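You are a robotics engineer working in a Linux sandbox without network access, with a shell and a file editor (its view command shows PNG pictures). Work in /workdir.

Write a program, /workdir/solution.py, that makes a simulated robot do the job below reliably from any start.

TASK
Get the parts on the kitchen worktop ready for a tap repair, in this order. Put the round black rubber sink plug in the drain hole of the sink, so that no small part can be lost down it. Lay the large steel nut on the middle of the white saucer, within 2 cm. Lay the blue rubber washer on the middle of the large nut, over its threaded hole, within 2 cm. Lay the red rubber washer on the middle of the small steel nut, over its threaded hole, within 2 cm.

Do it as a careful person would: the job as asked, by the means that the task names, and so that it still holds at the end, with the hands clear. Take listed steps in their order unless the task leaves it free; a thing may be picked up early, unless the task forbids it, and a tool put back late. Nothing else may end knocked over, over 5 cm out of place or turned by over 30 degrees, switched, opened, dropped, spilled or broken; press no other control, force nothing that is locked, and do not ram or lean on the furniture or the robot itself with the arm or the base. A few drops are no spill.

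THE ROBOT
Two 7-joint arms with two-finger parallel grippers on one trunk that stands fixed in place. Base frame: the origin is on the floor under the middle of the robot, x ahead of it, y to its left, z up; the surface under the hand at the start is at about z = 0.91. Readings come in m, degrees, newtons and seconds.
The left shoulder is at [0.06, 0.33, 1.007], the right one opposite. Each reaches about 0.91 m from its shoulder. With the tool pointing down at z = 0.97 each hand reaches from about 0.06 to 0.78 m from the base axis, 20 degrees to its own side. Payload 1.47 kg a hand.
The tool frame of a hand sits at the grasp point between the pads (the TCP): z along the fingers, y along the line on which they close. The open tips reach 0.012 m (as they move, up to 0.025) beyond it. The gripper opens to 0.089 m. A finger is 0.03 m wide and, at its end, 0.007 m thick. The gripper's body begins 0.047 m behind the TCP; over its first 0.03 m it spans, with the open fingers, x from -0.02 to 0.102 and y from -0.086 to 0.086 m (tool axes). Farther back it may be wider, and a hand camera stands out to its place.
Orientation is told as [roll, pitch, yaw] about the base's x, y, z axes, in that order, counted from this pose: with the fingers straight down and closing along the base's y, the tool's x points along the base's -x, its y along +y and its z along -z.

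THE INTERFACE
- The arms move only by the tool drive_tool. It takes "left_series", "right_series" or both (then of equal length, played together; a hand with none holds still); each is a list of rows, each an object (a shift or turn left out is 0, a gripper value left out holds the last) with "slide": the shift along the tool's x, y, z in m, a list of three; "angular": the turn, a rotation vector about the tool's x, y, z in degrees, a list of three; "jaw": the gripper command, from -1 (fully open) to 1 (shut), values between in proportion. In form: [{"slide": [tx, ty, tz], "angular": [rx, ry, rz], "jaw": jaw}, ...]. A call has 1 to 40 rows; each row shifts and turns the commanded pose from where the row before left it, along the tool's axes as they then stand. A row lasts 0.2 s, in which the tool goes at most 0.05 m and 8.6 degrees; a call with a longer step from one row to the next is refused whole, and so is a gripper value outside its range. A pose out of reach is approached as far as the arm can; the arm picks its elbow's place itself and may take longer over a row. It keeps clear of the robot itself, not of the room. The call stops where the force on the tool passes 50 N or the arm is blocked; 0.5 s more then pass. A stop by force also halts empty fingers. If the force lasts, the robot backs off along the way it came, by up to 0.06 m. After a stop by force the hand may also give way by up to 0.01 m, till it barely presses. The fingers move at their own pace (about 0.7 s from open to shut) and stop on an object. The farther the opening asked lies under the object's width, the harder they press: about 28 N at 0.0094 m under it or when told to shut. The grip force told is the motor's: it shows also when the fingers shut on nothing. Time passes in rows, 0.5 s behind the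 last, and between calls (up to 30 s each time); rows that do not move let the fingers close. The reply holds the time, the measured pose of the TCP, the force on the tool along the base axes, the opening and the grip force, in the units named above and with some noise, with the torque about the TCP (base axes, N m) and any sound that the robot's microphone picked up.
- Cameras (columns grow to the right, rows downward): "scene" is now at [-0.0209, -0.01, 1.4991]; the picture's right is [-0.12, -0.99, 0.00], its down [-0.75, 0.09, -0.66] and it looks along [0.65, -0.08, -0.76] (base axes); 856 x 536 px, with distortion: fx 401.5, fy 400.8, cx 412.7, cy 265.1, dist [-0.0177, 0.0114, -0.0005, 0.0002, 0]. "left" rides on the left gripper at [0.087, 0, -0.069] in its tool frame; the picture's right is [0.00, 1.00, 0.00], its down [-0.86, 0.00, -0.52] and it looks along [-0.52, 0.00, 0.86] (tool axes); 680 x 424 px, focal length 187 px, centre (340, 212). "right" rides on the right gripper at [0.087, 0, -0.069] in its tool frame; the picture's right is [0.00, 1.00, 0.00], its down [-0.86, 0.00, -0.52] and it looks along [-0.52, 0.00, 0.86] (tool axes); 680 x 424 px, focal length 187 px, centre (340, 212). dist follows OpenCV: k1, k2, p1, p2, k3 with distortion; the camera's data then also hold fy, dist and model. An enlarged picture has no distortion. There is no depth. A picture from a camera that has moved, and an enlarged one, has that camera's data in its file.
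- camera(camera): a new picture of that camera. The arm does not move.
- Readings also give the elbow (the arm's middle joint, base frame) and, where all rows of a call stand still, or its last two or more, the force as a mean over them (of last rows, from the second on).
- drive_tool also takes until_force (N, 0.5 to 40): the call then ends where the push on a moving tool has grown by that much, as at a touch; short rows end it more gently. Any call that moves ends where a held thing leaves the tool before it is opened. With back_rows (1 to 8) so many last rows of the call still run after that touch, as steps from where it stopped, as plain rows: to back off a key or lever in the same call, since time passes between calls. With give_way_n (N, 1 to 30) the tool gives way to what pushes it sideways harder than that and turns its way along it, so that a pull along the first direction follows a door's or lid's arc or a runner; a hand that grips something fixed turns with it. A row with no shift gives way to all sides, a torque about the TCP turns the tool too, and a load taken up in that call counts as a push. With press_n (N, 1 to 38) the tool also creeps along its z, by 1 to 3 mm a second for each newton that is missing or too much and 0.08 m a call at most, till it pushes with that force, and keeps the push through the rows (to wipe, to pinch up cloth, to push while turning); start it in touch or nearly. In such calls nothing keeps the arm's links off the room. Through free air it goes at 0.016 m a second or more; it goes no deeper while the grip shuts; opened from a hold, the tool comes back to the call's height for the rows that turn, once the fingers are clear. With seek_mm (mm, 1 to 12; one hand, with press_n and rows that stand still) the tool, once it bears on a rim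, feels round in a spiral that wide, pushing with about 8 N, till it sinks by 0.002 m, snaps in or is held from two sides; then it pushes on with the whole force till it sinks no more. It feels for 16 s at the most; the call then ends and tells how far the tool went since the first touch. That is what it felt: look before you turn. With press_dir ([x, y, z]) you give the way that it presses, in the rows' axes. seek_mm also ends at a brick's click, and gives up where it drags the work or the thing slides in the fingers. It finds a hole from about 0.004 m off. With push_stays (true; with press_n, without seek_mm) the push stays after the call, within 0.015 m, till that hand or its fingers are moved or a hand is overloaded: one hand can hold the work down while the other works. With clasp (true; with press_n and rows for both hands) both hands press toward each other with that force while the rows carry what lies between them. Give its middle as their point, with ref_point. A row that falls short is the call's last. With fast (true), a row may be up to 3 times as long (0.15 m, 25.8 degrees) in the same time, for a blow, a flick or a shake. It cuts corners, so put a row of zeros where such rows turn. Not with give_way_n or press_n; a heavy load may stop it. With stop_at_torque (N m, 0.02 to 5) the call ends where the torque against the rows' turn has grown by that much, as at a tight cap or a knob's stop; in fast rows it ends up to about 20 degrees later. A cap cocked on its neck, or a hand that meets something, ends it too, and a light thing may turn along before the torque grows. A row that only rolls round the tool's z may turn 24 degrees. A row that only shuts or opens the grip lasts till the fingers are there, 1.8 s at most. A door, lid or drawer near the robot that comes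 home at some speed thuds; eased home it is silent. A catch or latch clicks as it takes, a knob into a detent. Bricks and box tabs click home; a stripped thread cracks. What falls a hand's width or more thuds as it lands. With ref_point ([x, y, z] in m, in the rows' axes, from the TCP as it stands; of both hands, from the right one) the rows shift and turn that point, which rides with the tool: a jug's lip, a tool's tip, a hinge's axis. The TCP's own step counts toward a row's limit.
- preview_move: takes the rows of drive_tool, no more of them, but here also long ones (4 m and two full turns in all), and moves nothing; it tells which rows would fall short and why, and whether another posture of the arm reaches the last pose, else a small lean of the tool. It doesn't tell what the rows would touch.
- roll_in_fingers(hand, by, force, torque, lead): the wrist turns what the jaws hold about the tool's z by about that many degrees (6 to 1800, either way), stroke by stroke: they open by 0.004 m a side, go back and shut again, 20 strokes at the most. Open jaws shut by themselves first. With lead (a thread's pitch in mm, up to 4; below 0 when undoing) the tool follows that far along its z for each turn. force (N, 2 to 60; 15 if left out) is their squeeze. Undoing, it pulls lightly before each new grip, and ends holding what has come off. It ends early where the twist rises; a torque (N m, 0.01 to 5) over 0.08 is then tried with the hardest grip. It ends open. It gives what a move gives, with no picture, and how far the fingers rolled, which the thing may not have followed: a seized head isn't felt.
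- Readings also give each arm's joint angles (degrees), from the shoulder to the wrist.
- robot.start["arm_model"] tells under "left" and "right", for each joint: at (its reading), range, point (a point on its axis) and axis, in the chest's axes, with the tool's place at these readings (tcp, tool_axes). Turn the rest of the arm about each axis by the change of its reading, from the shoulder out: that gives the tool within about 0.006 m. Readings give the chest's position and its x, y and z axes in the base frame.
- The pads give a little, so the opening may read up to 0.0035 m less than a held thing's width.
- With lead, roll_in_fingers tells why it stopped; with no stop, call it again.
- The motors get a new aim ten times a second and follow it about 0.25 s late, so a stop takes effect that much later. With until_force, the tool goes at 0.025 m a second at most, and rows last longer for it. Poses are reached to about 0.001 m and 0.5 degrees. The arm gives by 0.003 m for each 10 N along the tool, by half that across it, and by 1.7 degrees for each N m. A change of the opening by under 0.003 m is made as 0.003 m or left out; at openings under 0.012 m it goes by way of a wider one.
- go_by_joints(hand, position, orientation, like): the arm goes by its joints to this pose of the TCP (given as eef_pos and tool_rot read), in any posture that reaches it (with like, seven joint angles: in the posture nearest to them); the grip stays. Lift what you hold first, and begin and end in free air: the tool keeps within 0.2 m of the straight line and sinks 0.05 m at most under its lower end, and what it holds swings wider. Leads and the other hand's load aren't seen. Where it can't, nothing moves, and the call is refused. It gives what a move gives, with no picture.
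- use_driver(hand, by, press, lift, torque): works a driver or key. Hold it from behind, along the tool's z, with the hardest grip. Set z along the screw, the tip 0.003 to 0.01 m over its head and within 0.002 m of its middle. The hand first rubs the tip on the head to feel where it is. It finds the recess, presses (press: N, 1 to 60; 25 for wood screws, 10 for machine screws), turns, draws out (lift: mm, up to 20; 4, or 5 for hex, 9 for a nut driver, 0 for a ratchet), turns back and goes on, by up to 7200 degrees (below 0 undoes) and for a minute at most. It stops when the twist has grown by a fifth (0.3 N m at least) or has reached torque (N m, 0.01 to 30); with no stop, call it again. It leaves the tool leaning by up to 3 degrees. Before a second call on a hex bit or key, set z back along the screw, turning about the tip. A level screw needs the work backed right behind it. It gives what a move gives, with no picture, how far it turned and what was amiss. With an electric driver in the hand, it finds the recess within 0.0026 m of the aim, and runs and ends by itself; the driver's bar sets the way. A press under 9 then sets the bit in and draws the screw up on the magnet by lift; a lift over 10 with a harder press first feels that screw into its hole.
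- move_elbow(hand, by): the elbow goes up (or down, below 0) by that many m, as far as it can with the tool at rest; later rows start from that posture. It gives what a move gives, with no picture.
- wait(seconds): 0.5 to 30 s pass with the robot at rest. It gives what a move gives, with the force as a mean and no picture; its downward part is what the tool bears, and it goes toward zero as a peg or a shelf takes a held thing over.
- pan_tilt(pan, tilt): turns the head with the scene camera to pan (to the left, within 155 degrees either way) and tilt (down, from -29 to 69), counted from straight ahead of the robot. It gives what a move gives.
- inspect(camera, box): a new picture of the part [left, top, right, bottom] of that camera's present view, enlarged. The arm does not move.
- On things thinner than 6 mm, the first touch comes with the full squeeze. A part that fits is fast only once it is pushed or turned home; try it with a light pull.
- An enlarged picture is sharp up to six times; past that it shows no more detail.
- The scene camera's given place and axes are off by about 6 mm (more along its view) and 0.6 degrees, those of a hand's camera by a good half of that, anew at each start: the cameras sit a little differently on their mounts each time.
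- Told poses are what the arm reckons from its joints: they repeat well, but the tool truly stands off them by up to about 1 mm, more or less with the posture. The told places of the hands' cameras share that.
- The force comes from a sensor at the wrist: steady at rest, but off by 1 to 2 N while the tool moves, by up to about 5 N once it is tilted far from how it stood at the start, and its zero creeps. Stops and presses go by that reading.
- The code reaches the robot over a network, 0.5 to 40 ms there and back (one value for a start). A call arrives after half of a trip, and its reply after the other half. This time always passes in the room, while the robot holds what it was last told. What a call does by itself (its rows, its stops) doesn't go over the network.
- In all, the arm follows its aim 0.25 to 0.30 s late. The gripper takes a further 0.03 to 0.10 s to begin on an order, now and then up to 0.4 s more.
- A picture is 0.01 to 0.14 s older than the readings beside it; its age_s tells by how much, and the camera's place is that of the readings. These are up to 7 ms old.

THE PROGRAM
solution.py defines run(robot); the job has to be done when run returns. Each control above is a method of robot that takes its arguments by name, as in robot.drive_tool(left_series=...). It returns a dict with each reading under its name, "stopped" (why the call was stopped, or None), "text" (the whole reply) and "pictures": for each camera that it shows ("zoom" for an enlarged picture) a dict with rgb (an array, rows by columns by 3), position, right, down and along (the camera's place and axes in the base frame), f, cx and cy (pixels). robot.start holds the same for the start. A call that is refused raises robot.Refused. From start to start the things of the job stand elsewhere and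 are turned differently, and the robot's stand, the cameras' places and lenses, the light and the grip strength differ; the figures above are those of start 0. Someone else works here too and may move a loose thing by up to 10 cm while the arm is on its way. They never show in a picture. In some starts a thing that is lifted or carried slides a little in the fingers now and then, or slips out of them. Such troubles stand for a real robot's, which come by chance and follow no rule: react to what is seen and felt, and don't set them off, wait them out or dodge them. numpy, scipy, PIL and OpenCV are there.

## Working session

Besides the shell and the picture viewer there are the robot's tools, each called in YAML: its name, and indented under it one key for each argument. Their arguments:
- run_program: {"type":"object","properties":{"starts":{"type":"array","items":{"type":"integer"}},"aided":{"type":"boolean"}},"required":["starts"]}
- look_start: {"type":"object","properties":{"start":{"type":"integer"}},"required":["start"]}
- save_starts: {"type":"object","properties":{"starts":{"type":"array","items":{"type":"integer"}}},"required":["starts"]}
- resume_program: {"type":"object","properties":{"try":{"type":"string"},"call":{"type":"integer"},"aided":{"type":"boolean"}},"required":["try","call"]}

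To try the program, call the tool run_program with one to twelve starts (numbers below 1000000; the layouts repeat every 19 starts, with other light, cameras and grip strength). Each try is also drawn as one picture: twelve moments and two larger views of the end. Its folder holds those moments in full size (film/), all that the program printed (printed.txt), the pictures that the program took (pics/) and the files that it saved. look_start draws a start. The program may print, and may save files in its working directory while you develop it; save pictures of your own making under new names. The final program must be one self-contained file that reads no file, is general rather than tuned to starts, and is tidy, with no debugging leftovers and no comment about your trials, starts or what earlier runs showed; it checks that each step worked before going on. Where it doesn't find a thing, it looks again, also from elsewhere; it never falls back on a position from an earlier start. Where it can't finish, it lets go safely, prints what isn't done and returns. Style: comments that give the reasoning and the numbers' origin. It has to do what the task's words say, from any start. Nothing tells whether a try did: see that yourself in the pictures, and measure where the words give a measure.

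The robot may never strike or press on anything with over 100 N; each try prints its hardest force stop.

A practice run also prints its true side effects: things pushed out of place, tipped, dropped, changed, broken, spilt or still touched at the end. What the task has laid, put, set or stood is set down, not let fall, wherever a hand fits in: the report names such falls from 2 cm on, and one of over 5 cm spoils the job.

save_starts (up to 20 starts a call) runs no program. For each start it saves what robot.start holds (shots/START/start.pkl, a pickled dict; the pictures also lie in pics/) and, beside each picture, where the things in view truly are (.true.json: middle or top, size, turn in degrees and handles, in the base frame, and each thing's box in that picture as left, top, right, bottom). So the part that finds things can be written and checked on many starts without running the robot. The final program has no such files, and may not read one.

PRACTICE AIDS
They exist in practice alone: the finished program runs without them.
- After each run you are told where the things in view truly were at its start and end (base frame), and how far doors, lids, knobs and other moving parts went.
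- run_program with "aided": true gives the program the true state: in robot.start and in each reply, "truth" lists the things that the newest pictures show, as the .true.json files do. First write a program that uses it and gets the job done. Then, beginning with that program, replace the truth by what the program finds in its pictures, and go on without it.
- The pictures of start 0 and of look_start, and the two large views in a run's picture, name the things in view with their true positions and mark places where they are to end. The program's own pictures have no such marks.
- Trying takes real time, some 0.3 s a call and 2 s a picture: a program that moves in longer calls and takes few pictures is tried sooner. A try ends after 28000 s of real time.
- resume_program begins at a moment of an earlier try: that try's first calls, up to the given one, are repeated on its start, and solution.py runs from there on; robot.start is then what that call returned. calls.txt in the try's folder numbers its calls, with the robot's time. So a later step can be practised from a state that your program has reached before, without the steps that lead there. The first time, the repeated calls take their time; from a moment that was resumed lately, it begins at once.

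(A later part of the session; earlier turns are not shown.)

run_program:
  starts: [270,271,272,273,274,275,276,277,278,279,280,281]

```text
start 270: the program ran to its end; ended at 227 s after 131 calls; force stops 0; side effects: none; picture: runs/034_start270/film.png
truly, at the start (base frame, m): sink plug middle [0.707, 0.254, 0.925], turned 180.0 degrees; sink outlet top [0.525, 0.645, 0.767], turned -90.0 degrees; m sixteen nut middle [0.262, -0.026, 0.916], turned -92.0 degrees; saucer middle [0.524, -0.112, 0.919], turned 166.0 degrees; trap washer middle [0.526, 0.099, 0.911], turned -140.0 degrees; hose washer middle [0.26, 0.023, 0.911], turned 147.0 degrees; m ten nut middle [0.287, -0.171, 0.914], turned -23.0 degrees; key tag middle [0.32, -0.197, 0.911], turned 0.0 degrees; tap lever middle [0.623, 0.326, 1.064], turned to -0.0 degrees (shut 0.0, open 28.0); kettle lid middle [0.661, -0.339, 1.136], turned to -0.0 degrees (shut 0.0, open 82.0); dish cloth middle [0.608, 0.405, 0.997], its own corners [[0.633, 0.37, 0.944], [0.598, 0.456, 0.957], [0.579, 0.451, 0.958], [0.611, 0.364, 0.945]], 20% lying open; dishwasher start key middle [0.248, -0.015, 0.815], slid to -0.0 (shut 0.0, open 0.003); kettle middle [0.666, -0.364, 1.03], turned -78.0 degrees
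truly, at the end (base frame, m): sink plug middle [0.523, 0.644, 0.78], turned 170.0 degrees; sink outlet top [0.525, 0.645, 0.767], turned -90.0 degrees; m sixteen nut middle [0.524, -0.112, 0.921], turned -72.0 degrees; saucer middle [0.524, -0.112, 0.919], turned 166.0 degrees; trap washer middle [0.523, -0.11, 0.929], turned -149.0 degrees; hose washer middle [0.287, -0.172, 0.919], turned 131.0 degrees; m ten nut middle [0.287, -0.171, 0.914], turned -23.0 degrees; cutlery drawer middle [0.448, -0.44, 0.797], slid to 0.0 (shut 0.0, open 0.42); key tag middle [0.32, -0.197, 0.911], turned 0.0 degrees; kettle switch middle [0.58, -0.407, 0.948], turned to 0.0 degrees (shut 0.0, open 14.0); dish cloth middle [0.608, 0.405, 0.997], its own corners [[0.633, 0.37, 0.944], [0.598, 0.456, 0.957], [0.579, 0.451, 0.958], [0.611, 0.364, 0.945]], 20% lying open; portion drawer middle [0.443, -0.44, 0.673], slid to 0.0 (shut 0.0, open 0.42); tea towel middle [0.021, 0.915, 1.019], its own corners [[0.029, 0.948, 0.643], [0.017, 0.89, 0.647], [-0.019, 0.9, 1.242], [0.023, 0.949, 1.228]], 4% lying open; tap lever middle [0.623, 0.326, 1.064], turned to -0.0 degrees (shut 0.0, open 28.0)
truly, parts that move: tap lever turns from 0 (shut) to 28 (open) degrees: -0 at the start, -0 to -0 on the way, -0 at the end; kettle lid turns from 0 (shut) to 82 (open) degrees: -0 at the start, -0 to -0 on the way, -0 at the end; dishwasher start key slides from 0 (shut) to 3 (open) mm: -0 at the start, -0 to -0 on the way, -0 at the end; kettle switch turns from 0 (shut) to 14 (open) degrees: 0 at the start, 0 to 0 on the way, 0 at the end; cutlery drawer slides from 0 (shut) to 420 (open) mm: 0 at the start, 0 to 0 on the way, 0 at the end; portion drawer slides from 0 (shut) to 420 (open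) mm: 0 at the start, 0 to 0 on the way, 0 at the end; dishwasher eco key slides from 0 (shut) to 3 (open) mm: -0 at the start, -0 to -0 on the way, -0 at the end; dishwasher quick key slides from 0 (shut) to 3 (open) mm: -0 at the start, -0 to -0 on the way, -0 at the end
The sink plug is on the drain, 0.003 m from its middle.
Setback: it slipped out of the fingers.
The large nut is on the saucer, 0.000 m from its middle.
The blue washer is on the large nut, 0.001 m from its middle.
The red washer is on the small nut, 0.001 m from its middle.

start 271: the program ran to its end; ended at 746 s after 495 calls; force stops 0; side effects: none; picture: runs/034_start271/film.png
truly, at the start (base frame, m): sink plug middle [0.693, -0.082, 0.925], turned -66.0 degrees; sink outlet top [0.525, 0.345, 0.767], turned -90.0 degrees; m sixteen nut middle [0.298, -0.31, 0.916], turned 167.0 degrees; saucer middle [0.558, -0.339, 0.919], turned -119.0 degrees; trap washer middle [0.283, -0.432, 0.911], turned -11.0 degrees; hose washer middle [0.316, -0.501, 0.911], turned 100.0 degrees; m ten nut middle [0.412, -0.37, 0.914], turned -21.0 degrees; key tag middle [0.32, -0.447, 0.911], turned 0.0 degrees; dishwasher start key middle [0.248, -0.315, 0.815], slid to -0.0 (shut 0.0, open 0.003); kettle lid middle [0.661, -0.639, 1.136], turned to -0.0 degrees (shut 0.0, open 82.0); sponge middle [0.582, 0.6, 0.926]; kettle switch middle [0.58, -0.707, 0.948], turned to 0.0 degrees (shut 0.0, open 14.0); tea towel middle [0.021, 0.615, 1.019], its own corners [[0.029, 0.648, 0.643], [0.017, 0.59, 0.647], [-0.019, 0.6, 1.242], [0.023, 0.649, 1.228]], 4% lying open; kettle middle [0.666, -0.664, 1.03], turned -78.0 degrees; bottle cap middle [0.715, 0.6, 1.165], turned -48.0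 degrees; dish cloth middle [0.608, 0.105, 0.997], its own corners [[0.633, 0.07, 0.944], [0.598, 0.156, 0.957], [0.579, 0.151, 0.958], [0.611, 0.064, 0.945]], 20% lying open
truly, at the end (base frame, m): sink plug middle [0.525, 0.345, 0.78], turned -40.0 degrees; sink outlet top [0.525, 0.345, 0.767], turned -90.0 degrees; m sixteen nut middle [0.559, -0.34, 0.921], turned 149.0 degrees; saucer middle [0.558, -0.339, 0.919], turned -119.0 degrees; trap washer middle [0.559, -0.339, 0.929], turned -9.0 degrees; m ten nut middle [0.412, -0.37, 0.914], turned -21.0 degrees; key tag middle [0.32, -0.447, 0.911], turned 0.0 degrees; tea towel middle [0.021, 0.615, 1.019], its own corners [[0.029, 0.648, 0.643], [0.017, 0.59, 0.647], [-0.019, 0.6, 1.242], [0.023, 0.649, 1.228]], 4% lying open; dishwasher rinse key middle [0.248, -0.226, 0.835], slid to -0.0 (shut 0.0, open 0.003); dishwasher quick key middle [0.248, -0.188, 0.835], slid to -0.0 (shut 0.0, open 0.003); checked hand towel middle [-0.108, 0.621, 1.023], its own corners [[-0.215, 0.61, 0.655], [-0.053, 0.595, 0.656], [-0.126, 0.571, 1.222], [-0.098, 0.649, 1.219]], 5% lying open; dishwasher eco key middle [0.248, -0.15, 0.835], slid to -0.0 (shut 0.0, open 0.003); sponge middle [0.582, 0.6, 0.926]
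truly, parts that move: dishwasher start key slides from 0 (shut) to 3 (open) mm: -0 at the start, -0 to -0 on the way, -0 at the end; kettle lid turns from 0 (shut) to 82 (open) degrees: -0 at the start, -0 to -0 on the way, -0 at the end; kettle switch turns from 0 (shut) to 14 (open) degrees: 0 at the start, 0 to 0 on the way, 0 at the end; cutlery drawer slides from 0 (shut) to 420 (open) mm: 0 at the start, 0 to 0 on the way, 0 at the end; tap lever turns from 0 (shut) to 28 (open) degrees: -0 at the start, -0 to -0 on the way, -0 at the end; dishwasher rinse key slides from 0 (shut) to 3 (open) mm: -0 at the start, -0 to -0 on the way, -0 at the end; dishwasher quick key slides from 0 (shut) to 3 (open) mm: -0 at the start, -0 to -0 on the way, -0 at the end; dishwasher door turns from 0 (shut) to 89 (open) degrees: 0 at the start, 0 to 0 on the way, 0 at the end
The sink plug is on the drain, 0.000 m from its middle.
The large nut is on the saucer, 0.001 m from its middle.
The blue washer is on the large nut, 0.000 m from its middle.
Setback: it slipped out of the fingers.
Setback: the red washer is not where it was seen.
Setback: the red washer was not found.
Setback: the red washer is not where it was seen.
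Setback: the red washer is not where it was seen.
Setback: the red washer was not found.
Not done: the red washer is not on the small nut.

start 272: the program ran to its end; ended at 210 s after 135 calls; force stops 0; side effects: none; picture: runs/034_start272/film.png
truly, at the start (base frame, m): sink plug middle [0.562, 0.084, 0.925], turned -64.0 degrees; sink outlet top [0.525, 0.345, 0.767], turned -90.0 degrees; m sixteen nut middle [0.453, -0.371, 0.916], turned -59.0 degrees; saucer middle [0.547, -0.244, 0.919], turned -69.0 degrees; trap washer middle [0.307, -0.213, 0.911], turned -79.0 degrees; hose washer middle [0.434, -0.281, 0.911], turned 34.0 degrees; m ten nut middle [0.322, -0.381, 0.914], turned -119.0 degrees; key tag middle [0.354, -0.41, 0.911], turned 0.0 degrees; tap lever middle [0.623, 0.026, 1.064], turned to -0.0 degrees (shut 0.0, open 28.0); dish cloth middle [0.608, 0.105, 0.997], its own corners [[0.633, 0.07, 0.944], [0.598, 0.156, 0.957], [0.579, 0.151, 0.958], [0.611, 0.064, 0.945]], 20% lying open; dishwasher start key middle [0.248, -0.315, 0.815], slid to -0.0 (shut 0.0, open 0.003); kettle cord middle [0.747, -0.266, 0.945]
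truly, at the end (base frame, m): sink plug middle [0.523, 0.345, 0.78], turned -44.0 degrees; sink outlet top [0.525, 0.345, 0.767], turned -90.0 degrees; m sixteen nut middle [0.547, -0.244, 0.921], turned -72.0 degrees; saucer middle [0.547, -0.244, 0.919], turned -69.0 degrees; trap washer middle [0.546, -0.244, 0.929], turned -83.0 degrees; hose washer middle [0.323, -0.381, 0.919], turned 13.0 degrees; m ten nut middle [0.322, -0.381, 0.914], turned -119.0 degrees; key tag middle [0.354, -0.41, 0.911], turned 0.0 degrees; sponge middle [0.582, 0.6, 0.926]; dishwasher start key middle [0.248, -0.315, 0.815], slid to -0.0 (shut 0.0, open 0.003); washing-up liquid bottle middle [0.715, 0.6, 1.04], turned -48.0 degrees; cutlery drawer middle [0.448, -0.74, 0.797], slid to 0.0 (shut 0.0, open 0.42); bottle cap middle [0.715, 0.6, 1.165], turned -48.0 degrees; kettle switch middle [0.58, -0.707, 0.948], turned to 0.0 degrees (shut 0.0, open 14.0)
truly, parts that move: tap lever turns from 0 (shut) to 28 (open) degrees: -0 at the start, -0 to -0 on the way, -0 at the end; dishwasher start key slides from 0 (shut) to 3 (open) mm: -0 at the start, -0 to -0 on the way, -0 at the end; kettle switch turns from 0 (shut) to 14 (open) degrees: 0 at the start, 0 to 0 on the way, 0 at the end; kettle lid turns from 0 (shut) to 82 (open) degrees: -0 at the start, -0 to -0 on the way, -0 at the end; cutlery drawer slides from 0 (shut) to 420 (open) mm: 0 at the start, 0 to 0 on the way, 0 at the end; soap pump slides from 0 (shut) to 13 (open) mm: -0 at the start, -0 to -0 on the way, -0 at the end; dishwasher door turns from 0 (shut) to 89 (open) degrees: 0 at the start, 0 to 0 on the way, 0 at the end
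The sink plug is on the drain, 0.002 m from its middle.
Setback: the fingers missed the large nut.
The large nut is on the saucer, 0.000 m from its middle.
The blue washer is on the large nut, 0.001 m from its middle.
The red washer is on the small nut, 0.001 m from its middle.

start 273: the program ran to its end; ended at 221 s after 140 calls; force stops 0; side effects: none; picture: runs/034_start273/film.png
truly, at the start (base frame, m): sink plug middle [0.73, -0.151, 0.925], turned -170.0 degrees; sink outlet top [0.575, 0.295, 0.767], turned -90.0 degrees; m sixteen nut middle [0.49, -0.422, 0.916], turned 166.0 degrees; saucer middle [0.517, -0.317, 0.919], turned -166.0 degrees; trap washer middle [0.316, -0.274, 0.911], turned -55.0 degrees; hose washer middle [0.437, -0.469, 0.911], turned -67.0 degrees; m ten nut middle [0.302, -0.471, 0.914], turned -31.0 degrees; dishwasher start key middle [0.298, -0.365, 0.815], slid to -0.0 (shut 0.0, open 0.003); bottle cap middle [0.765, 0.55, 1.165], turned -48.0 degrees; dishwasher rinse key middle [0.298, -0.276, 0.835], slid to -0.0 (shut 0.0, open 0.003); key tag middle [0.37, -0.637, 0.911], turned 0.0 degrees; dishwasher quick key middle [0.298, -0.238, 0.835], slid to -0.0 (shut 0.0, open 0.003); sponge middle [0.632, 0.55, 0.926]; dishwasher eco key middle [0.298, -0.2, 0.835], slid to -0.0 (shut 0.0, open 0.003); washing-up liquid bottle middle [0.765, 0.55, 1.04], turned -48.0 degrees; dishwasher power key middle [0.298, -0.157, 0.835], slid to -0.0 (shut 0.0, open 0.003)
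truly, at the end (base frame, m): sink plug middle [0.574, 0.294, 0.78], turned -125.0 degrees; sink outlet top [0.575, 0.295, 0.767], turned -90.0 degrees; m sixteen nut middle [0.516, -0.317, 0.921], turned 155.0 degrees; saucer middle [0.517, -0.317, 0.919], turned -166.0 degrees; trap washer middle [0.516, -0.317, 0.929], turned -65.0 degrees; hose washer middle [0.302, -0.471, 0.919], turned -76.0 degrees; m ten nut middle [0.302, -0.471, 0.914], turned -31.0 degrees; key tag middle [0.37, -0.637, 0.911], turned 0.0 degrees; dishwasher start key middle [0.298, -0.365, 0.815], slid to -0.0 (shut 0.0, open 0.003); dish cloth middle [0.658, 0.055, 0.997], its own corners [[0.683, 0.02, 0.944], [0.648, 0.106, 0.957], [0.629, 0.101, 0.958], [0.661, 0.014, 0.945]], 20% lying open; tap lever middle [0.673, -0.024, 1.064], turned to -0.0 degrees (shut 0.0, open 28.0); cutlery drawer middle [0.498, -0.79, 0.797], slid to 0.0 (shut 0.0, open 0.42)
truly, parts that move: dishwasher start key slides from 0 (shut) to 3 (open) mm: -0 at the start, -0 to -0 on the way, -0 at the end; dishwasher rinse key slides from 0 (shut) to 3 (open) mm: -0 at the start, -0 to -0 on the way, -0 at the end; dishwasher quick key slides from 0 (shut) to 3 (open) mm: -0 at the start, -0 to -0 on the way, -0 at the end; dishwasher eco key slides from 0 (shut) to 3 (open) mm: -0 at the start, -0 to -0 on the way, -0 at the end; dishwasher power key slides from 0 (shut) to 3 (open) mm: -0 at the start, -0 to -0 on the way, -0 at the end; soap pump slides from 0 (shut) to 13 (open) mm: -0 at the start, -0 to -0 on the way, -0 at the end; cutlery drawer slides from 0 (shut) to 420 (open) mm: 0 at the start, 0 to 0 on the way, 0 at the end; tap lever turns from 0 (shut) to 28 (open) degrees: -0 at the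 start, -0 to -0 on the way, -0 at the end
The sink plug is on the drain, 0.002 m from its middle.
The large nut is on the saucer, 0.002 m from its middle.
The blue washer is on the large nut, 0.001 m from its middle.
The red washer is on the small nut, 0.001 m from its middle.

start 274: the program ran to its end; ended at 241 s after 163 calls; force stops 0; side effects: none; picture: runs/034_start274/film.png
truly, at the start (base frame, m): sink plug middle [0.733, 0.071, 0.925], turned 35.0 degrees; sink outlet top [0.525, 0.345, 0.767], turned -90.0 degrees; m sixteen nut middle [0.26, -0.281, 0.916], turned 24.0 degrees; saucer middle [0.532, -0.236, 0.919], turned -137.0 degrees; trap washer middle [0.369, -0.392, 0.911], turned 124.0 degrees; hose washer middle [0.285, -0.577, 0.911], turned 95.0 degrees; m ten nut middle [0.347, -0.339, 0.914], turned 57.0 degrees; sponge middle [0.582, 0.6, 0.926]; key tag middle [0.32, -0.46, 0.911], turned 0.0 degrees; washing-up liquid bottle middle [0.715, 0.6, 1.04], turned -48.0 degrees; dishwasher start key middle [0.248, -0.315, 0.815], slid to -0.0 (shut 0.0, open 0.003); hand soap bottle middle [0.798, 0.574, 1.001], turned -20.0 degrees; dish cloth middle [0.608, 0.105, 0.997], its own corners [[0.633, 0.07, 0.944], [0.598, 0.156, 0.957], [0.579, 0.151, 0.958], [0.611, 0.064, 0.945]], 20% lying open
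truly, at the end (base frame, m): sink plug middle [0.524, 0.347, 0.78], turned 95.0 degrees; sink outlet top [0.525, 0.345, 0.767], turned -90.0 degrees; m sixteen nut middle [0.532, -0.234, 0.921], turned -66.0 degrees; saucer middle [0.532, -0.236, 0.919], turned -137.0 degrees; trap washer middle [0.532, -0.234, 0.929], turned 129.0 degrees; hose washer middle [0.349, -0.339, 0.919], turned 113.0 degrees; m ten nut middle [0.347, -0.339, 0.914], turned 57.0 degrees; key tag middle [0.32, -0.46, 0.911], turned 0.0 degrees; dishwasher start key middle [0.248, -0.315, 0.815], slid to -0.0 (shut 0.0, open 0.003); sponge middle [0.582, 0.6, 0.926]; cutlery drawer middle [0.448, -0.74, 0.797], slid to 0.0 (shut 0.0, open 0.42); kettle switch middle [0.58, -0.707, 0.948], turned to 0.0 degrees (shut 0.0, open 14.0); washing-up liquid bottle middle [0.715, 0.6, 1.04], turned -48.0 degrees
truly, parts that move: dishwasher start key slides from 0 (shut) to 3 (open) mm: -0 at the start, -0 to -0 on the way, -0 at the end; kettle switch turns from 0 (shut) to 14 (open) degrees: 0 at the start, 0 to 0 on the way, 0 at the end; cutlery drawer slides from 0 (shut) to 420 (open) mm: 0 at the start, 0 to 0 on the way, 0 at the end; tap lever turns from 0 (shut) to 28 (open) degrees: -0 at the start, -0 to -0 on the way, -0 at the end; dishwasher eco key slides from 0 (shut) to 3 (open) mm: -0 at the start, -0 to -0 on the way, -0 at the end; dishwasher door turns from 0 (shut) to 89 (open) degrees: 0 at the start, 0 to 0 on the way, 0 at the end; kettle lid turns from 0 (shut) to 82 (open) degrees: -0 at the start, -0 to -0 on the way, -0 at the end; portion drawer slides from 0 (shut) to 420 (open) mm: 0 at the start, 0 to 0 on the way, 0 at the end
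The sink plug is on the drain, 0.003 m from its middle.
Setback: it slipped out of the fingers.
The large nut is on the saucer, 0.001 m from its middle.
The blue washer is on the large nut, 0.001 m from its middle.
The red washer is on the small nut, 0.002 m from its middle.

start 275: the program ran to its end; ended at 212 s after 147 calls; force stops 0; side effects: none; picture: runs/034_start275/film.png
truly, at the start (base frame, m): sink plug middle [0.559, -0.168, 0.925], turned -106.0 degrees; sink outlet top [0.525, 0.295, 0.767], turned -90.0 degrees; m sixteen nut middle [0.255, -0.561, 0.916], turned -64.0 degrees; saucer middle [0.305, -0.3, 0.919], turned -179.0 degrees; trap washer middle [0.273, -0.387, 0.911], turned -84.0 degrees; hose washer middle [0.294, -0.674, 0.911], turned -159.0 degrees; m ten nut middle [0.471, -0.625, 0.914], turned -111.0 degrees; key tag middle [0.32, -0.576, 0.911], turned 0.0 degrees; sponge middle [0.582, 0.55, 0.926]; tea towel middle [0.021, 0.565, 1.019], its own corners [[0.029, 0.598, 0.643], [0.017, 0.54, 0.647], [-0.019, 0.55, 1.242], [0.023, 0.599, 1.228]], 4% lying open; washing-up liquid bottle middle [0.715, 0.55, 1.04], turned -48.0 degrees; kettle middle [0.666, -0.714, 1.03], turned -78.0 degrees; kettle cord middle [0.747, -0.316, 0.945]; kettle switch middle [0.58, -0.757, 0.948], turned to 0.0 degrees (shut 0.0, open 14.0)
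truly, at the end (base frame, m): sink plug middle [0.523, 0.295, 0.78], turned -92.0 degrees; sink outlet top [0.525, 0.295, 0.767], turned -90.0 degrees; m sixteen nut middle [0.304, -0.299, 0.921], turned -32.0 degrees; saucer middle [0.305, -0.3, 0.919], turned -179.0 degrees; trap washer middle [0.305, -0.299, 0.929], turned -111.0 degrees; hose washer middle [0.472, -0.626, 0.919], turned 171.0 degrees; m ten nut middle [0.471, -0.625, 0.914], turned -111.0 degrees; key tag middle [0.32, -0.576, 0.911], turned 0.0 degrees; dishwasher start key middle [0.248, -0.365, 0.815], slid to -0.0 (shut 0.0, open 0.003); sponge middle [0.582, 0.55, 0.926]; dishwasher rinse key middle [0.248, -0.276, 0.835], slid to -0.0 (shut 0.0, open 0.003); dishwasher quick key middle [0.248, -0.238, 0.835], slid to -0.0 (shut 0.0, open 0.003); tea towel middle [0.021, 0.565, 1.019], its own corners [[0.029, 0.598, 0.643], [0.017, 0.54, 0.647], [-0.019, 0.55, 1.242], [0.023, 0.599, 1.228]], 4% lying open; washing-up liquid bottle middle [0.715, 0.55, 1.04], turned -48.0 degrees; cutlery drawer middle [0.448, -0.79, 0.797], slid to 0.0 (shut 0.0, open 0.42); kettle switch middle [0.58, -0.757, 0.948], turned to 0.0 degrees (shut 0.0, open 14.0)
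truly, parts that move: kettle switch turns from 0 (shut) to 14 (open) degrees: 0 at the start, 0 to 0 on the way, 0 at the end; cutlery drawer slides from 0 (shut) to 420 (open) mm: 0 at the start, 0 to 0 on the way, 0 at the end; tap lever turns from 0 (shut) to 28 (open) degrees: -0 at the start, -0 to -0 on the way, -0 at the end; dishwasher start key slides from 0 (shut) to 3 (open) mm: -0 at the start, -0 to -0 on the way, -0 at the end; dishwasher rinse key slides from 0 (shut) to 3 (open) mm: -0 at the start, -0 to -0 on the way, -0 at the end; dishwasher quick key slides from 0 (shut) to 3 (open) mm: -0 at the start, -0 to -0 on the way, -0 at the end; dishwasher eco key slides from 0 (shut) to 3 (open) mm: -0 at the start, -0 to -0 on the way, -0 at the end; kettle lid turns from 0 (shut) to 82 (open) degrees: -0 at the start, -0 to -0 on the way, -0 at the end
The sink plug is on the drain, 0.002 m from its middle.
The large nut is on the saucer, 0.001 m from its middle.
The blue washer is on the large nut, 0.001 m from its middle.
The red washer is on the small nut, 0.001 m from its middle.

start 276: the program ran to its end; ended at 202 s after 123 calls; force stops 0; side effects: none; picture: runs/034_start276/film.png
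truly, at the start (base frame, m): sink plug middle [0.656, -0.083, 0.925], turned 63.0 degrees; sink outlet top [0.525, 0.345, 0.767], turned -90.0 degrees; m sixteen nut middle [0.501, -0.205, 0.916], turned -156.0 degrees; saucer middle [0.54, -0.328, 0.919], turned 154.0 degrees; trap washer middle [0.44, -0.286, 0.911], turned -86.0 degrees; hose washer middle [0.318, -0.239, 0.911], turned 130.0 degrees; m ten nut middle [0.514, -0.519, 0.914], turned 35.0 degrees; tap lever middle [0.623, 0.026, 1.064], turned to -0.0 degrees (shut 0.0, open 28.0); dish cloth middle [0.608, 0.105, 0.997], its own corners [[0.633, 0.07, 0.944], [0.598, 0.156, 0.957], [0.579, 0.151, 0.958], [0.611, 0.064, 0.945]], 20% lying open; dishwasher start key middle [0.248, -0.315, 0.815], slid to -0.0 (shut 0.0, open 0.003); key tag middle [0.32, -0.56, 0.911], turned 0.0 degrees; kettle plug middle [0.829, -0.078, 1.075], turned -90.0 degrees
truly, at the end (base frame, m): sink plug middle [0.524, 0.344, 0.78], turned 72.0 degrees; sink outlet top [0.525, 0.345, 0.767], turned -90.0 degrees; m sixteen nut middle [0.54, -0.328, 0.921], turned -149.0 degrees; saucer middle [0.54, -0.328, 0.919], turned 155.0 degrees; trap washer middle [0.538, -0.328, 0.929], turned -75.0 degrees; hose washer middle [0.514, -0.519, 0.919], turned 120.0 degrees; m ten nut middle [0.514, -0.519, 0.914], turned 35.0 degrees; key tag middle [0.32, -0.56, 0.911], turned 0.0 degrees; dishwasher start key middle [0.248, -0.315, 0.815], slid to -0.0 (shut 0.0, open 0.003); cutlery drawer middle [0.448, -0.74, 0.797], slid to 0.0 (shut 0.0, open 0.42); sponge middle [0.582, 0.6, 0.926]; kettle switch middle [0.58, -0.707, 0.948], turned to 0.0 degrees (shut 0.0, open 14.0)
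truly, parts that move: tap lever turns from 0 (shut) to 28 (open) degrees: -0 at the start, -0 to -0 on the way, -0 at the end; dishwasher start key slides from 0 (shut) to 3 (open) mm: -0 at the start, -0 to -0 on the way, -0 at the end; cutlery drawer slides from 0 (shut) to 420 (open) mm: 0 at the start, 0 to 0 on the way, 0 at the end; kettle switch turns from 0 (shut) to 14 (open) degrees: 0 at the start, 0 to 0 on the way, 0 at the end; kettle lid turns from 0 (shut) to 82 (open) degrees: -0 at the start, -0 to -0 on the way, -0 at the end; dishwasher door turns from 0 (shut) to 89 (open) degrees: 0 at the start, 0 to 0 on the way, 0 at the end; portion drawer slides from 0 (shut) to 420 (open) mm: 0 at the start, 0 to 0 on the way, 0 at the end
The sink plug is on the drain, 0.002 m from its middle.
The large nut is on the saucer, 0.000 m from its middle.
The blue washer is on the large nut, 0.002 m from its middle.
The red washer is on the small nut, 0.001 m from its middle.

start 277: the program ran to its end; ended at 265 s after 148 calls; force stops 0; side effects: none; picture: runs/034_start277/film.png
truly, at the start (base frame, m): sink plug middle [0.78, -0.046, 0.925], turned -125.0 degrees; sink outlet top [0.575, 0.295, 0.767], turned -90.0 degrees; m sixteen nut middle [0.329, -0.493, 0.916], turned -1.0 degrees; saucer middle [0.583, -0.391, 0.919], turned -8.0 degrees; trap washer middle [0.354, -0.234, 0.911], turned -29.0 degrees; hose washer middle [0.385, -0.595, 0.911], turned 133.0 degrees; m ten nut middle [0.478, -0.45, 0.914], turned -147.0 degrees; key tag middle [0.37, -0.51, 0.911], turned 0.0 degrees; tea towel middle [0.071, 0.565, 1.019], its own corners [[0.079, 0.598, 0.643], [0.067, 0.54, 0.647], [0.031, 0.55, 1.242],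 [0.073, 0.599, 1.228]], 4% lying open; sponge middle [0.632, 0.55, 0.926]; dishwasher start key middle [0.298, -0.365, 0.815], slid to -0.0 (shut 0.0, open 0.003); dishwasher rinse key middle [0.298, -0.276, 0.835], slid to -0.0 (shut 0.0, open 0.003); dishwasher quick key middle [0.298, -0.238, 0.835], slid to -0.0 (shut 0.0, open 0.003); dishwasher eco key middle [0.298, -0.2, 0.835], slid to -0.0 (shut 0.0, open 0.003); dishwasher power key middle [0.298, -0.157, 0.835], slid to -0.0 (shut 0.0, open 0.003); bottle cap middle [0.765, 0.55, 1.165], turned -48.0 degrees
truly, at the end (base frame, m): sink outlet top [0.575, 0.295, 0.767], turned -90.0 degrees; m sixteen nut middle [0.584, -0.39, 0.921], turned 11.0 degrees; saucer middle [0.583, -0.391, 0.919], turned -8.0 degrees; trap washer middle [0.584, -0.391, 0.929], turned -53.0 degrees; hose washer middle [0.48, -0.451, 0.919], turned 145.0 degrees; m ten nut middle [0.478, -0.45, 0.914], turned -147.0 degrees; key tag middle [0.37, -0.51, 0.911], turned 0.0 degrees; dishwasher start key middle [0.298, -0.365, 0.815], slid to -0.0 (shut 0.0, open 0.003); tea towel middle [0.071, 0.565, 1.019], its own corners [[0.079, 0.598, 0.643], [0.067, 0.54, 0.647], [0.031, 0.55, 1.242], [0.073, 0.599, 1.228]], 4% lying open; dishwasher rinse key middle [0.298, -0.276, 0.835], slid to -0.0 (shut 0.0, open 0.003); dishwasher quick key middle [0.298, -0.238, 0.835], slid to -0.0 (shut 0.0, open 0.003); dishwasher eco key middle [0.298, -0.2, 0.835], slid to -0.0 (shut 0.0, open 0.003); sponge middle [0.632, 0.55, 0.926]; cutlery drawer middle [0.498, -0.79, 0.797], slid to 0.0 (shut 0.0, open 0.42)
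truly, parts that move: dishwasher start key slides from 0 (shut) to 3 (open) mm: -0 at the start, -0 to -0 on the way, -0 at the end; dishwasher rinse key slides from 0 (shut) to 3 (open) mm: -0 at the start, -0 to -0 on the way, -0 at the end; dishwasher quick key slides from 0 (shut) to 3 (open) mm: -0 at the start, -0 to -0 on the way, -0 at the end; dishwasher eco key slides from 0 (shut) to 3 (open) mm: -0 at the start, -0 to -0 on the way, -0 at the end; dishwasher power key slides from 0 (shut) to 3 (open) mm: -0 at the start, -0 to -0 on the way, -0 at the end; cutlery drawer slides from 0 (shut) to 420 (open) mm: 0 at the start, 0 to 0 on the way, 0 at the end; tap lever turns from 0 (shut) to 28 (open) degrees: -0 at the start, -0 to -0 on the way, -0 at the end; kettle switch turns from 0 (shut) to 14 (open) degrees: 0 at the start, 0 to 0 on the way, 0 at the end
The sink plug is on the drain, 0.000 m from its middle.
The large nut is on the saucer, 0.001 m from its middle.
The blue washer is on the large nut, 0.001 m from its middle.
The red washer is on the small nut, 0.002 m from its middle.

start 278: the program ran to its end; ended at 225 s after 148 calls; force stops 0; side effects: none; picture: runs/034_start278/film.png
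truly, at the start (base frame, m): sink plug middle [0.735, 0.205, 0.925], turned -30.0 degrees; sink outlet top [0.525, 0.445, 0.767], turned -90.0 degrees; m sixteen nut middle [0.375, -0.476, 0.916], turned -140.0 degrees; saucer middle [0.567, -0.277, 0.919], turned 173.0 degrees; trap washer middle [0.371, -0.102, 0.911], turned -92.0 degrees; hose washer middle [0.376, -0.352, 0.911], turned -159.0 degrees; m ten nut middle [0.299, -0.524, 0.914], turned 87.0 degrees; tap lever middle [0.623, 0.126, 1.064], turned to -0.0 degrees (shut 0.0, open 28.0); key tag middle [0.32, -0.494, 0.911], turned 0.0 degrees; dishwasher start key middle [0.248, -0.215, 0.815], slid to -0.0 (shut 0.0, open 0.003); dish cloth middle [0.608, 0.205, 0.997], its own corners [[0.633, 0.17, 0.944], [0.598, 0.256, 0.957], [0.579, 0.251, 0.958], [0.611, 0.164, 0.945]], 20% lying open
truly, at the end (base frame, m): sink plug middle [0.523, 0.445, 0.78], turned 19.0 degrees; sink outlet top [0.525, 0.445, 0.767], turned -90.0 degrees; m sixteen nut middle [0.569, -0.277, 0.921], turned -144.0 degrees; saucer middle [0.567, -0.277, 0.919], turned 173.0 degrees; trap washer middle [0.569, -0.278, 0.929], turned -110.0 degrees; hose washer middle [0.301, -0.525, 0.919], turned 165.0 degrees; m ten nut middle [0.299, -0.524, 0.914], turned 87.0 degrees; key tag middle [0.32, -0.494, 0.911], turned 0.0 degrees; tea towel middle [0.021, 0.715, 1.019], its own corners [[0.029, 0.748, 0.643], [0.017, 0.69, 0.647], [-0.019, 0.7, 1.242], [0.023, 0.749, 1.228]], 4% lying open; cutlery drawer middle [0.448, -0.64, 0.797], slid to 0.0 (shut 0.0, open 0.42); kettle switch middle [0.58, -0.607, 0.948], turned to 0.0 degrees (shut 0.0, open 14.0); sponge middle [0.582, 0.7, 0.926]; portion drawer middle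 [0.443, -0.64, 0.673], slid to 0.0 (shut 0.0, open 0.42); kettle middle [0.666, -0.564, 1.03], turned -78.0 degrees
truly, parts that move: tap lever turns from 0 (shut) to 28 (open) degrees: -0 at the start, -0 to -0 on the way, -0 at the end; dishwasher start key slides from 0 (shut) to 3 (open) mm: -0 at the start, -0 to -0 on the way, -0 at the end; kettle switch turns from 0 (shut) to 14 (open) degrees: 0 at the start, 0 to 0 on the way, 0 at the end; cutlery drawer slides from 0 (shut) to 420 (open) mm: 0 at the start, 0 to 0 on the way, 0 at the end; kettle lid turns from 0 (shut) to 82 (open) degrees: -0 at the start, -0 to -0 on the way, -0 at the end; portion drawer slides from 0 (shut) to 420 (open) mm: 0 at the start, 0 to 0 on the way, 0 at the end; soap pump slides from 0 (shut) to 13 (open) mm: -0 at the start, -0 to -0 on the way, -0 at the end; dishwasher door turns from 0 (shut) to 89 (open) degrees: 0 at the start, 0 to 0 on the way, 0 at the end
The sink plug is on the drain, 0.002 m from its middle.
The large nut is on the saucer, 0.001 m from its middle.
The blue washer is on the large nut, 0.001 m from its middle.
The red washer is on the small nut, 0.002 m from its middle.

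start 279: the program ran to its end; ended at 253 s after 177 calls; force stops 0; side effects: none; picture: runs/034_start279/film.png
truly, at the start (base frame, m): sink plug middle [0.762, 0.093, 0.925], turned 35.0 degrees; sink outlet top [0.575, 0.345, 0.767], turned -90.0 degrees; m sixteen nut middle [0.587, -0.327, 0.916], turned 178.0 degrees; saucer middle [0.475, -0.524, 0.919], turned -93.0 degrees; trap washer middle [0.475, -0.341, 0.911], turned -54.0 degrees; hose washer middle [0.376, -0.305, 0.911], turned -1.0 degrees; m ten nut middle [0.386, -0.333, 0.914], turned -95.0 degrees; key tag middle [0.37, -0.449, 0.911], turned 0.0 degrees; sponge middle [0.632, 0.6, 0.926]; dishwasher rinse key middle [0.298, -0.226, 0.835], slid to -0.0 (shut 0.0, open 0.003); dishwasher start key middle [0.298, -0.315, 0.815], slid to -0.0 (shut 0.0, open 0.003); dishwasher quick key middle [0.298, -0.188, 0.835], slid to -0.0 (shut 0.0, open 0.003); dishwasher eco key middle [0.298, -0.15, 0.835], slid to -0.0 (shut 0.0, open 0.003); washing-up liquid bottle middle [0.765, 0.6, 1.04], turned -48.0 degrees; dishwasher power key middle [0.298, -0.107, 0.835], slid to -0.0 (shut 0.0, open 0.003); soap pump middle [0.841, 0.555, 1.125], slid to -0.0 (shut 0.0, open 0.013)
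truly, at the end (base frame, m): sink plug middle [0.575, 0.349, 0.78], turned 61.0 degrees; sink outlet top [0.575, 0.345, 0.767], turned -90.0 degrees; m sixteen nut middle [0.474, -0.524, 0.921], turned 150.0 degrees; saucer middle [0.475, -0.524, 0.919], turned -93.0 degrees; trap washer middle [0.473, -0.525, 0.929], turned -79.0 degrees; hose washer middle [0.386, -0.333, 0.919], turned 31.0 degrees; m ten nut middle [0.386, -0.333, 0.914], turned -95.0 degrees; key tag middle [0.37, -0.449, 0.911], turned 0.0 degrees; dishwasher start key middle [0.298, -0.315, 0.815], slid to -0.0 (shut 0.0, open 0.003); dishwasher rinse key middle [0.298, -0.226, 0.835], slid to -0.0 (shut 0.0, open 0.003); dishwasher quick key middle [0.298, -0.188, 0.835], slid to -0.0 (shut 0.0, open 0.003); cutlery drawer middle [0.498, -0.74, 0.797], slid to 0.0 (shut 0.0, open 0.42); dishwasher eco key middle [0.298, -0.15, 0.835], slid to -0.0 (shut 0.0, open 0.003)
truly, parts that move: dishwasher rinse key slides from 0 (shut) to 3 (open) mm: -0 at the start, -0 to -0 on the way, -0 at the end; dishwasher start key slides from 0 (shut) to 3 (open) mm: -0 at the start, -0 to -0 on the way, -0 at the end; dishwasher quick key slides from 0 (shut) to 3 (open) mm: -0 at the start, -0 to -0 on the way, -0 at the end; dishwasher eco key slides from 0 (shut) to 3 (open) mm: -0 at the start, -0 to -0 on the way, -0 at the end; dishwasher power key slides from 0 (shut) to 3 (open) mm: -0 at the start, -0 to -0 on the way, -0 at the end; soap pump slides from 0 (shut) to 13 (open) mm: -0 at the start, -0 to -0 on the way, -0 at the end; cutlery drawer slides from 0 (shut) to 420 (open) mm: 0 at the start, 0 to 0 on the way, 0 at the end; tap lever turns from 0 (shut) to 28 (open) degrees: -0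 at the start, -0 to -0 on the way, -0 at the end
Setback: it slipped out of the fingers.
The sink plug is on the drain, 0.004 m from its middle.
The large nut is on the saucer, 0.002 m from its middle.
The blue washer is on the large nut, 0.000 m from its middle.
The red washer is on the small nut, 0.000 m from its middle.

start 280: the program ran to its end; ended at 236 s after 150 calls; force stops 0; side effects: none; picture: runs/034_start280/film.png
truly, at the start (base frame, m): sink plug middle [0.511, -0.094, 0.925], turned 31.0 degrees; sink outlet top [0.525, 0.345, 0.767], turned -90.0 degrees; m sixteen nut middle [0.276, -0.333, 0.916], turned -53.0 degrees; saucer middle [0.53, -0.371, 0.919], turned 63.0 degrees; trap washer middle [0.38, -0.26, 0.911], turned -66.0 degrees; hose washer middle [0.279, -0.296, 0.911], turned 77.0 degrees; m ten nut middle [0.524, -0.216, 0.914], turned -62.0 degrees; tap lever middle [0.623, 0.026, 1.064], turned to -0.0 degrees (shut 0.0, open 28.0); dish cloth middle [0.608, 0.105, 0.997], its own corners [[0.633, 0.07, 0.944], [0.598, 0.156, 0.957], [0.579, 0.151, 0.958], [0.611, 0.064, 0.945]], 20% lying open; key tag middle [0.32, -0.439, 0.911], turned 0.0 degrees; dishwasher start key middle [0.248, -0.315, 0.815], slid to -0.0 (shut 0.0, open 0.003); kettle plug middle [0.829, -0.078, 1.075], turned -90.0 degrees
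truly, at the end (base frame, m): sink plug middle [0.525, 0.347, 0.78], turned 53.0 degrees; sink outlet top [0.525, 0.345, 0.767], turned -90.0 degrees; m sixteen nut middle [0.53, -0.371, 0.921], turned -144.0 degrees; saucer middle [0.53, -0.371, 0.919], turned 63.0 degrees; trap washer middle [0.529, -0.371, 0.929], turned -80.0 degrees; hose washer middle [0.524, -0.216, 0.919], turned 88.0 degrees; m ten nut middle [0.524, -0.216, 0.914], turned -62.0 degrees; key tag middle [0.32, -0.439, 0.911], turned 0.0 degrees; dishwasher start key middle [0.248, -0.315, 0.815], slid to -0.0 (shut 0.0, open 0.003); checked hand towel middle [-0.108, 0.621, 1.023], its own corners [[-0.215, 0.61, 0.655], [-0.053, 0.595, 0.656], [-0.126, 0.571, 1.222], [-0.098, 0.649, 1.219]], 5% lying open; cutlery drawer middle [0.448, -0.74, 0.797], slid to 0.0 (shut 0.0, open 0.42); sponge middle [0.582, 0.6, 0.926]; kettle switch middle [0.58, -0.707, 0.948], turned to 0.0 degrees (shut 0.0, open 14.0)
truly, parts that move: tap lever turns from 0 (shut) to 28 (open) degrees: -0 at the start, -0 to -0 on the way, -0 at the end; dishwasher start key slides from 0 (shut) to 3 (open) mm: -0 at the start, -0 to -0 on the way, -0 at the end; kettle switch turns from 0 (shut) to 14 (open) degrees: 0 at the start, 0 to 0 on the way, 0 at the end; cutlery drawer slides from 0 (shut) to 420 (open) mm: 0 at the start, 0 to 0 on the way, 0 at the end; dishwasher door turns from 0 (shut) to 89 (open) degrees: 0 at the start, 0 to 0 on the way, 0 at the end
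Setback: it slipped out of the fingers.
Setback: it slipped out of the fingers.
The sink plug is on the drain, 0.002 m from its middle.
The large nut is on the saucer, 0.001 m from its middle.
The blue washer is on the large nut, 0.001 m from its middle.
The red washer is on the small nut, 0.000 m from its middle.

start 281: the program ran to its end; ended at 195 s after 123 calls; force stops 0; side effects: none; picture: runs/034_start281/film.png
truly, at the start (base frame, m): sink plug middle [0.697, -0.124, 0.925], turned -14.0 degrees; sink outlet top [0.575, 0.345, 0.767], turned -90.0 degrees; m sixteen nut middle [0.604, -0.207, 0.916], turned 68.0 degrees; saucer middle [0.437, -0.241, 0.919], turned 121.0 degrees; trap washer middle [0.403, -0.349, 0.911], turned -45.0 degrees; hose washer middle [0.303, -0.329, 0.911], turned -52.0 degrees; m ten nut middle [0.396, -0.568, 0.914], turned -5.0 degrees; sponge middle [0.632, 0.6, 0.926]; washing-up liquid bottle middle [0.765, 0.6, 1.04], turned -48.0 degrees; key tag middle [0.37, -0.498, 0.911], turned 0.0 degrees; dishwasher rinse key middle [0.298, -0.226, 0.835], slid to -0.0 (shut 0.0, open 0.003); dishwasher quick key middle [0.298, -0.188, 0.835], slid to -0.0 (shut 0.0, open 0.003); dishwasher start key middle [0.298, -0.315, 0.815], slid to -0.0 (shut 0.0, open 0.003); dishwasher eco key middle [0.298, -0.15, 0.835], slid to -0.0 (shut 0.0, open 0.003); tea towel middle [0.071, 0.615, 1.019], its own corners [[0.079, 0.648, 0.643], [0.067, 0.59, 0.647], [0.031, 0.6, 1.242], [0.073, 0.649, 1.228]], 4% lying open; soap pump middle [0.841, 0.555, 1.125], slid to -0.0 (shut 0.0, open 0.013)
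truly, at the end (base frame, m): sink plug middle [0.574, 0.343, 0.78], turned 1.0 degrees; sink outlet top [0.575, 0.345, 0.767], turned -90.0 degrees; m sixteen nut middle [0.436, -0.241, 0.921], turned 55.0 degrees; saucer middle [0.437, -0.241, 0.919], turned 121.0 degrees; trap washer middle [0.436, -0.241, 0.929], turned -31.0 degrees; hose washer middle [0.396, -0.569, 0.919], turned -76.0 degrees; m ten nut middle [0.396, -0.568, 0.914], turned -5.0 degrees; key tag middle [0.37, -0.498, 0.911], turned 0.0 degrees; dishwasher start key middle [0.298, -0.315, 0.815], slid to -0.0 (shut 0.0, open 0.003); dishwasher rinse key middle [0.298, -0.226, 0.835], slid to -0.0 (shut 0.0, open 0.003); dishwasher quick key middle [0.298, -0.188, 0.835], slid to -0.0 (shut 0.0, open 0.003); cutlery drawer middle [0.498, -0.74, 0.797], slid to 0.0 (shut 0.0, open 0.42); dishwasher eco key middle [0.298, -0.15, 0.835], slid to -0.0 (shut 0.0, open 0.003)
truly, parts that move: dishwasher rinse key slides from 0 (shut) to 3 (open) mm: -0 at the start, -0 to -0 on the way, -0 at the end; dishwasher quick key slides from 0 (shut) to 3 (open) mm: -0 at the start, -0 to -0 on the way, -0 at the end; dishwasher start key slides from 0 (shut) to 3 (open) mm: -0 at the start, -0 to -0 on the way, -0 at the end; dishwasher eco key slides from 0 (shut) to 3 (open) mm: -0 at the start, -0 to -0 on the way, -0 at the end; soap pump slides from 0 (shut) to 13 (open) mm: -0 at the start, -0 to -0 on the way, -0 at the end; cutlery drawer slides from 0 (shut) to 420 (open) mm: 0 at the start, 0 to 0 on the way, 0 at the end; tap lever turns from 0 (shut) to 28 (open) degrees: -0 at the start, -0 to -0 on the way, -0 at the end; dishwasher power key slides from 0 (shut) to 3 (open) mm: -0 at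 the start, -0 to -0 on the way, -0 at the end
The sink plug is on the drain, 0.002 m from its middle.
The large nut is on the saucer, 0.002 m from its middle.
The blue washer is on the large nut, 0.001 m from its middle.
The red washer is on the small nut, 0.001 m from its middle.
```

```bash
cd /workdir; cd runs/034_start271; sed -n 100,150p calls.txt | tr '\n' ';' | cut -c1-2500; echo; ls pics | grep png | tr '\n' ' ' | cut -c1-2200
```

```text
100 165.1 s drive_tool;101 166.6 s drive_tool;102 166.7 s inspect;103 170.1 s drive_tool;104 173.0 s drive_tool;105 173.1 s inspect;106 173.3 s inspect;107 174.4 s drive_tool;108 174.5 s inspect;109 176.8 s drive_tool;110 178.5 s drive_tool;111 179.5 s drive_tool;112 180.5 s drive_tool;113 181.5 s drive_tool;114 182.4 s drive_tool;115 184.3 s drive_tool;116 186.2 s drive_tool;117 186.2 s inspect;118 187.5 s drive_tool;119 187.5 s inspect;120 188.1 s inspect;121 188.7 s inspect;122 190.1 s drive_tool;123 190.2 s inspect;124 191.8 s pan_tilt;125 191.8 s camera;126 191.8 s inspect;127 192.0 s inspect;128 192.1 s inspect;129 192.3 s inspect;130 192.4 s inspect;131 194.0 s pan_tilt;132 194.1 s camera;133 194.1 s inspect;134 194.2 s inspect;135 195.6 s pan_tilt;136 195.6 s camera;137 195.7 s inspect;138 197.4 s pan_tilt;139 197.5 s camera;140 197.5 s inspect;141 199.5 s pan_tilt;142 199.5 s camera;143 199.6 s inspect;144 201.0 s pan_tilt;145 201.0 s camera;146 201.1 s inspect;147 202.7 s drive_tool;148 202.7 s inspect;149 204.1 s drive_tool;150 204.1 s inspect;

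000_left.png 000_right.png 000_scene.png 001_left.png 002_right.png 018_zoom.png 019_zoom.png 020_zoom.png 026_zoom.png 028_zoom.png 040_zoom.png 050_zoom.png 051_zoom.png 052_zoom.png 054_scene.png 055_zoom.png 057_scene.png 058_zoom.png 059_zoom.png 060_zoom.png 068_zoom.png 069_zoom.png 072_zoom.png 081_zoom.png 084_zoom.png 085_zoom.png 086_zoom.png 094_zoom.png 095_zoom.png 099_zoom.png 100_zoom.png 103_zoom.png 113_zoom.png 114_zoom.png 115_zoom.png 124_zoom.png 127_zoom.png 128_zoom.png 130_zoom.png 141_zoom.png 143_zoom.png 144_zoom.png 145_zoom.png 147_zoom.png 149_scene.png 150_zoom.png 151_zoom.png 152_zoom.png 153_zoom.png 154_zoom.png 156_scene.png 157_zoom.png 158_zoom.png 160_scene.png 161_zoom.png 163_scene.png 164_zoom.png 166_scene.png 167_zoom.png 169_scene.png 170_zoom.png 172_zoom.png 174_zoom.png 177_zoom.png 178_zoom.png 179_zoom.png 180_zoom.png 183_scene.png 184_zoom.png 185_zoom.png 186_zoom.png 187_zoom.png 188_zoom.png 189_zoom.png 191_scene.png 192_zoom.png 193_zoom.png 194_zoom.png 196_scene.png 197_zoom.png 199_scene.png 200_zoom.png 202_scene.png 203_zoom.png 205_zoom.png 207_zoom.png 209_zoom.png 211_zoom.png 214_zoom.png 216_zoom.png 220_zoom.png 223_zoom.png 225_zoom.png 230_zoom.png 234_zoom.png 237_zoom.png 239_zoom.png 241_zoom.png 243_zoom.png 245_zoom.png 250_zoom.png 252_zoom.png 255_zoom.png 261_zoom.png 270_zoom.png 272_zoom.png 276_zoom.png 281_zoom.png 283_zoom.png 285_zoom.png 290_zoom.png 292_zoom.png 299_zoom.png 303_zoom.png 305_scene.png 306_zoom.png 307_zoom.png 308_zoom.png 309_zoom.png 311_scene.png 312_zoom.png 313_zoom.png 314_zoom.png 316_scene.png 317_zoom.png 319_scene.png 320_zoom.png 321_zoom.png 323_scene.png 324_zoom.png 330_zoom.png 332_zoom.png 334_zoom.png 335_zoom.png 336_zoom.png 337_zoom.png 339_scene.png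 340_zoom.png 341_zoom.png 342_zoom.png 343_zoom.png 344_zoom.png 345_zoom.png 347_scene.png 348_zoom.png 349_zoom.png 350_zoom.png 352_scene.png 353_zoom.png 355_scene.png 356_zoom.png 358_scene.png 359_zoom.png 361_zoom.png 363_zoom.png 365_zoom.png 367_zoom.png 369_zoom.png 371_zoom.png 376_zoom.png 378_zoom.png 380_zoom.png 385_zoom.png 389_zoom.png 391_zoom.png 393_zoom.png 395_zoom.png 397
```

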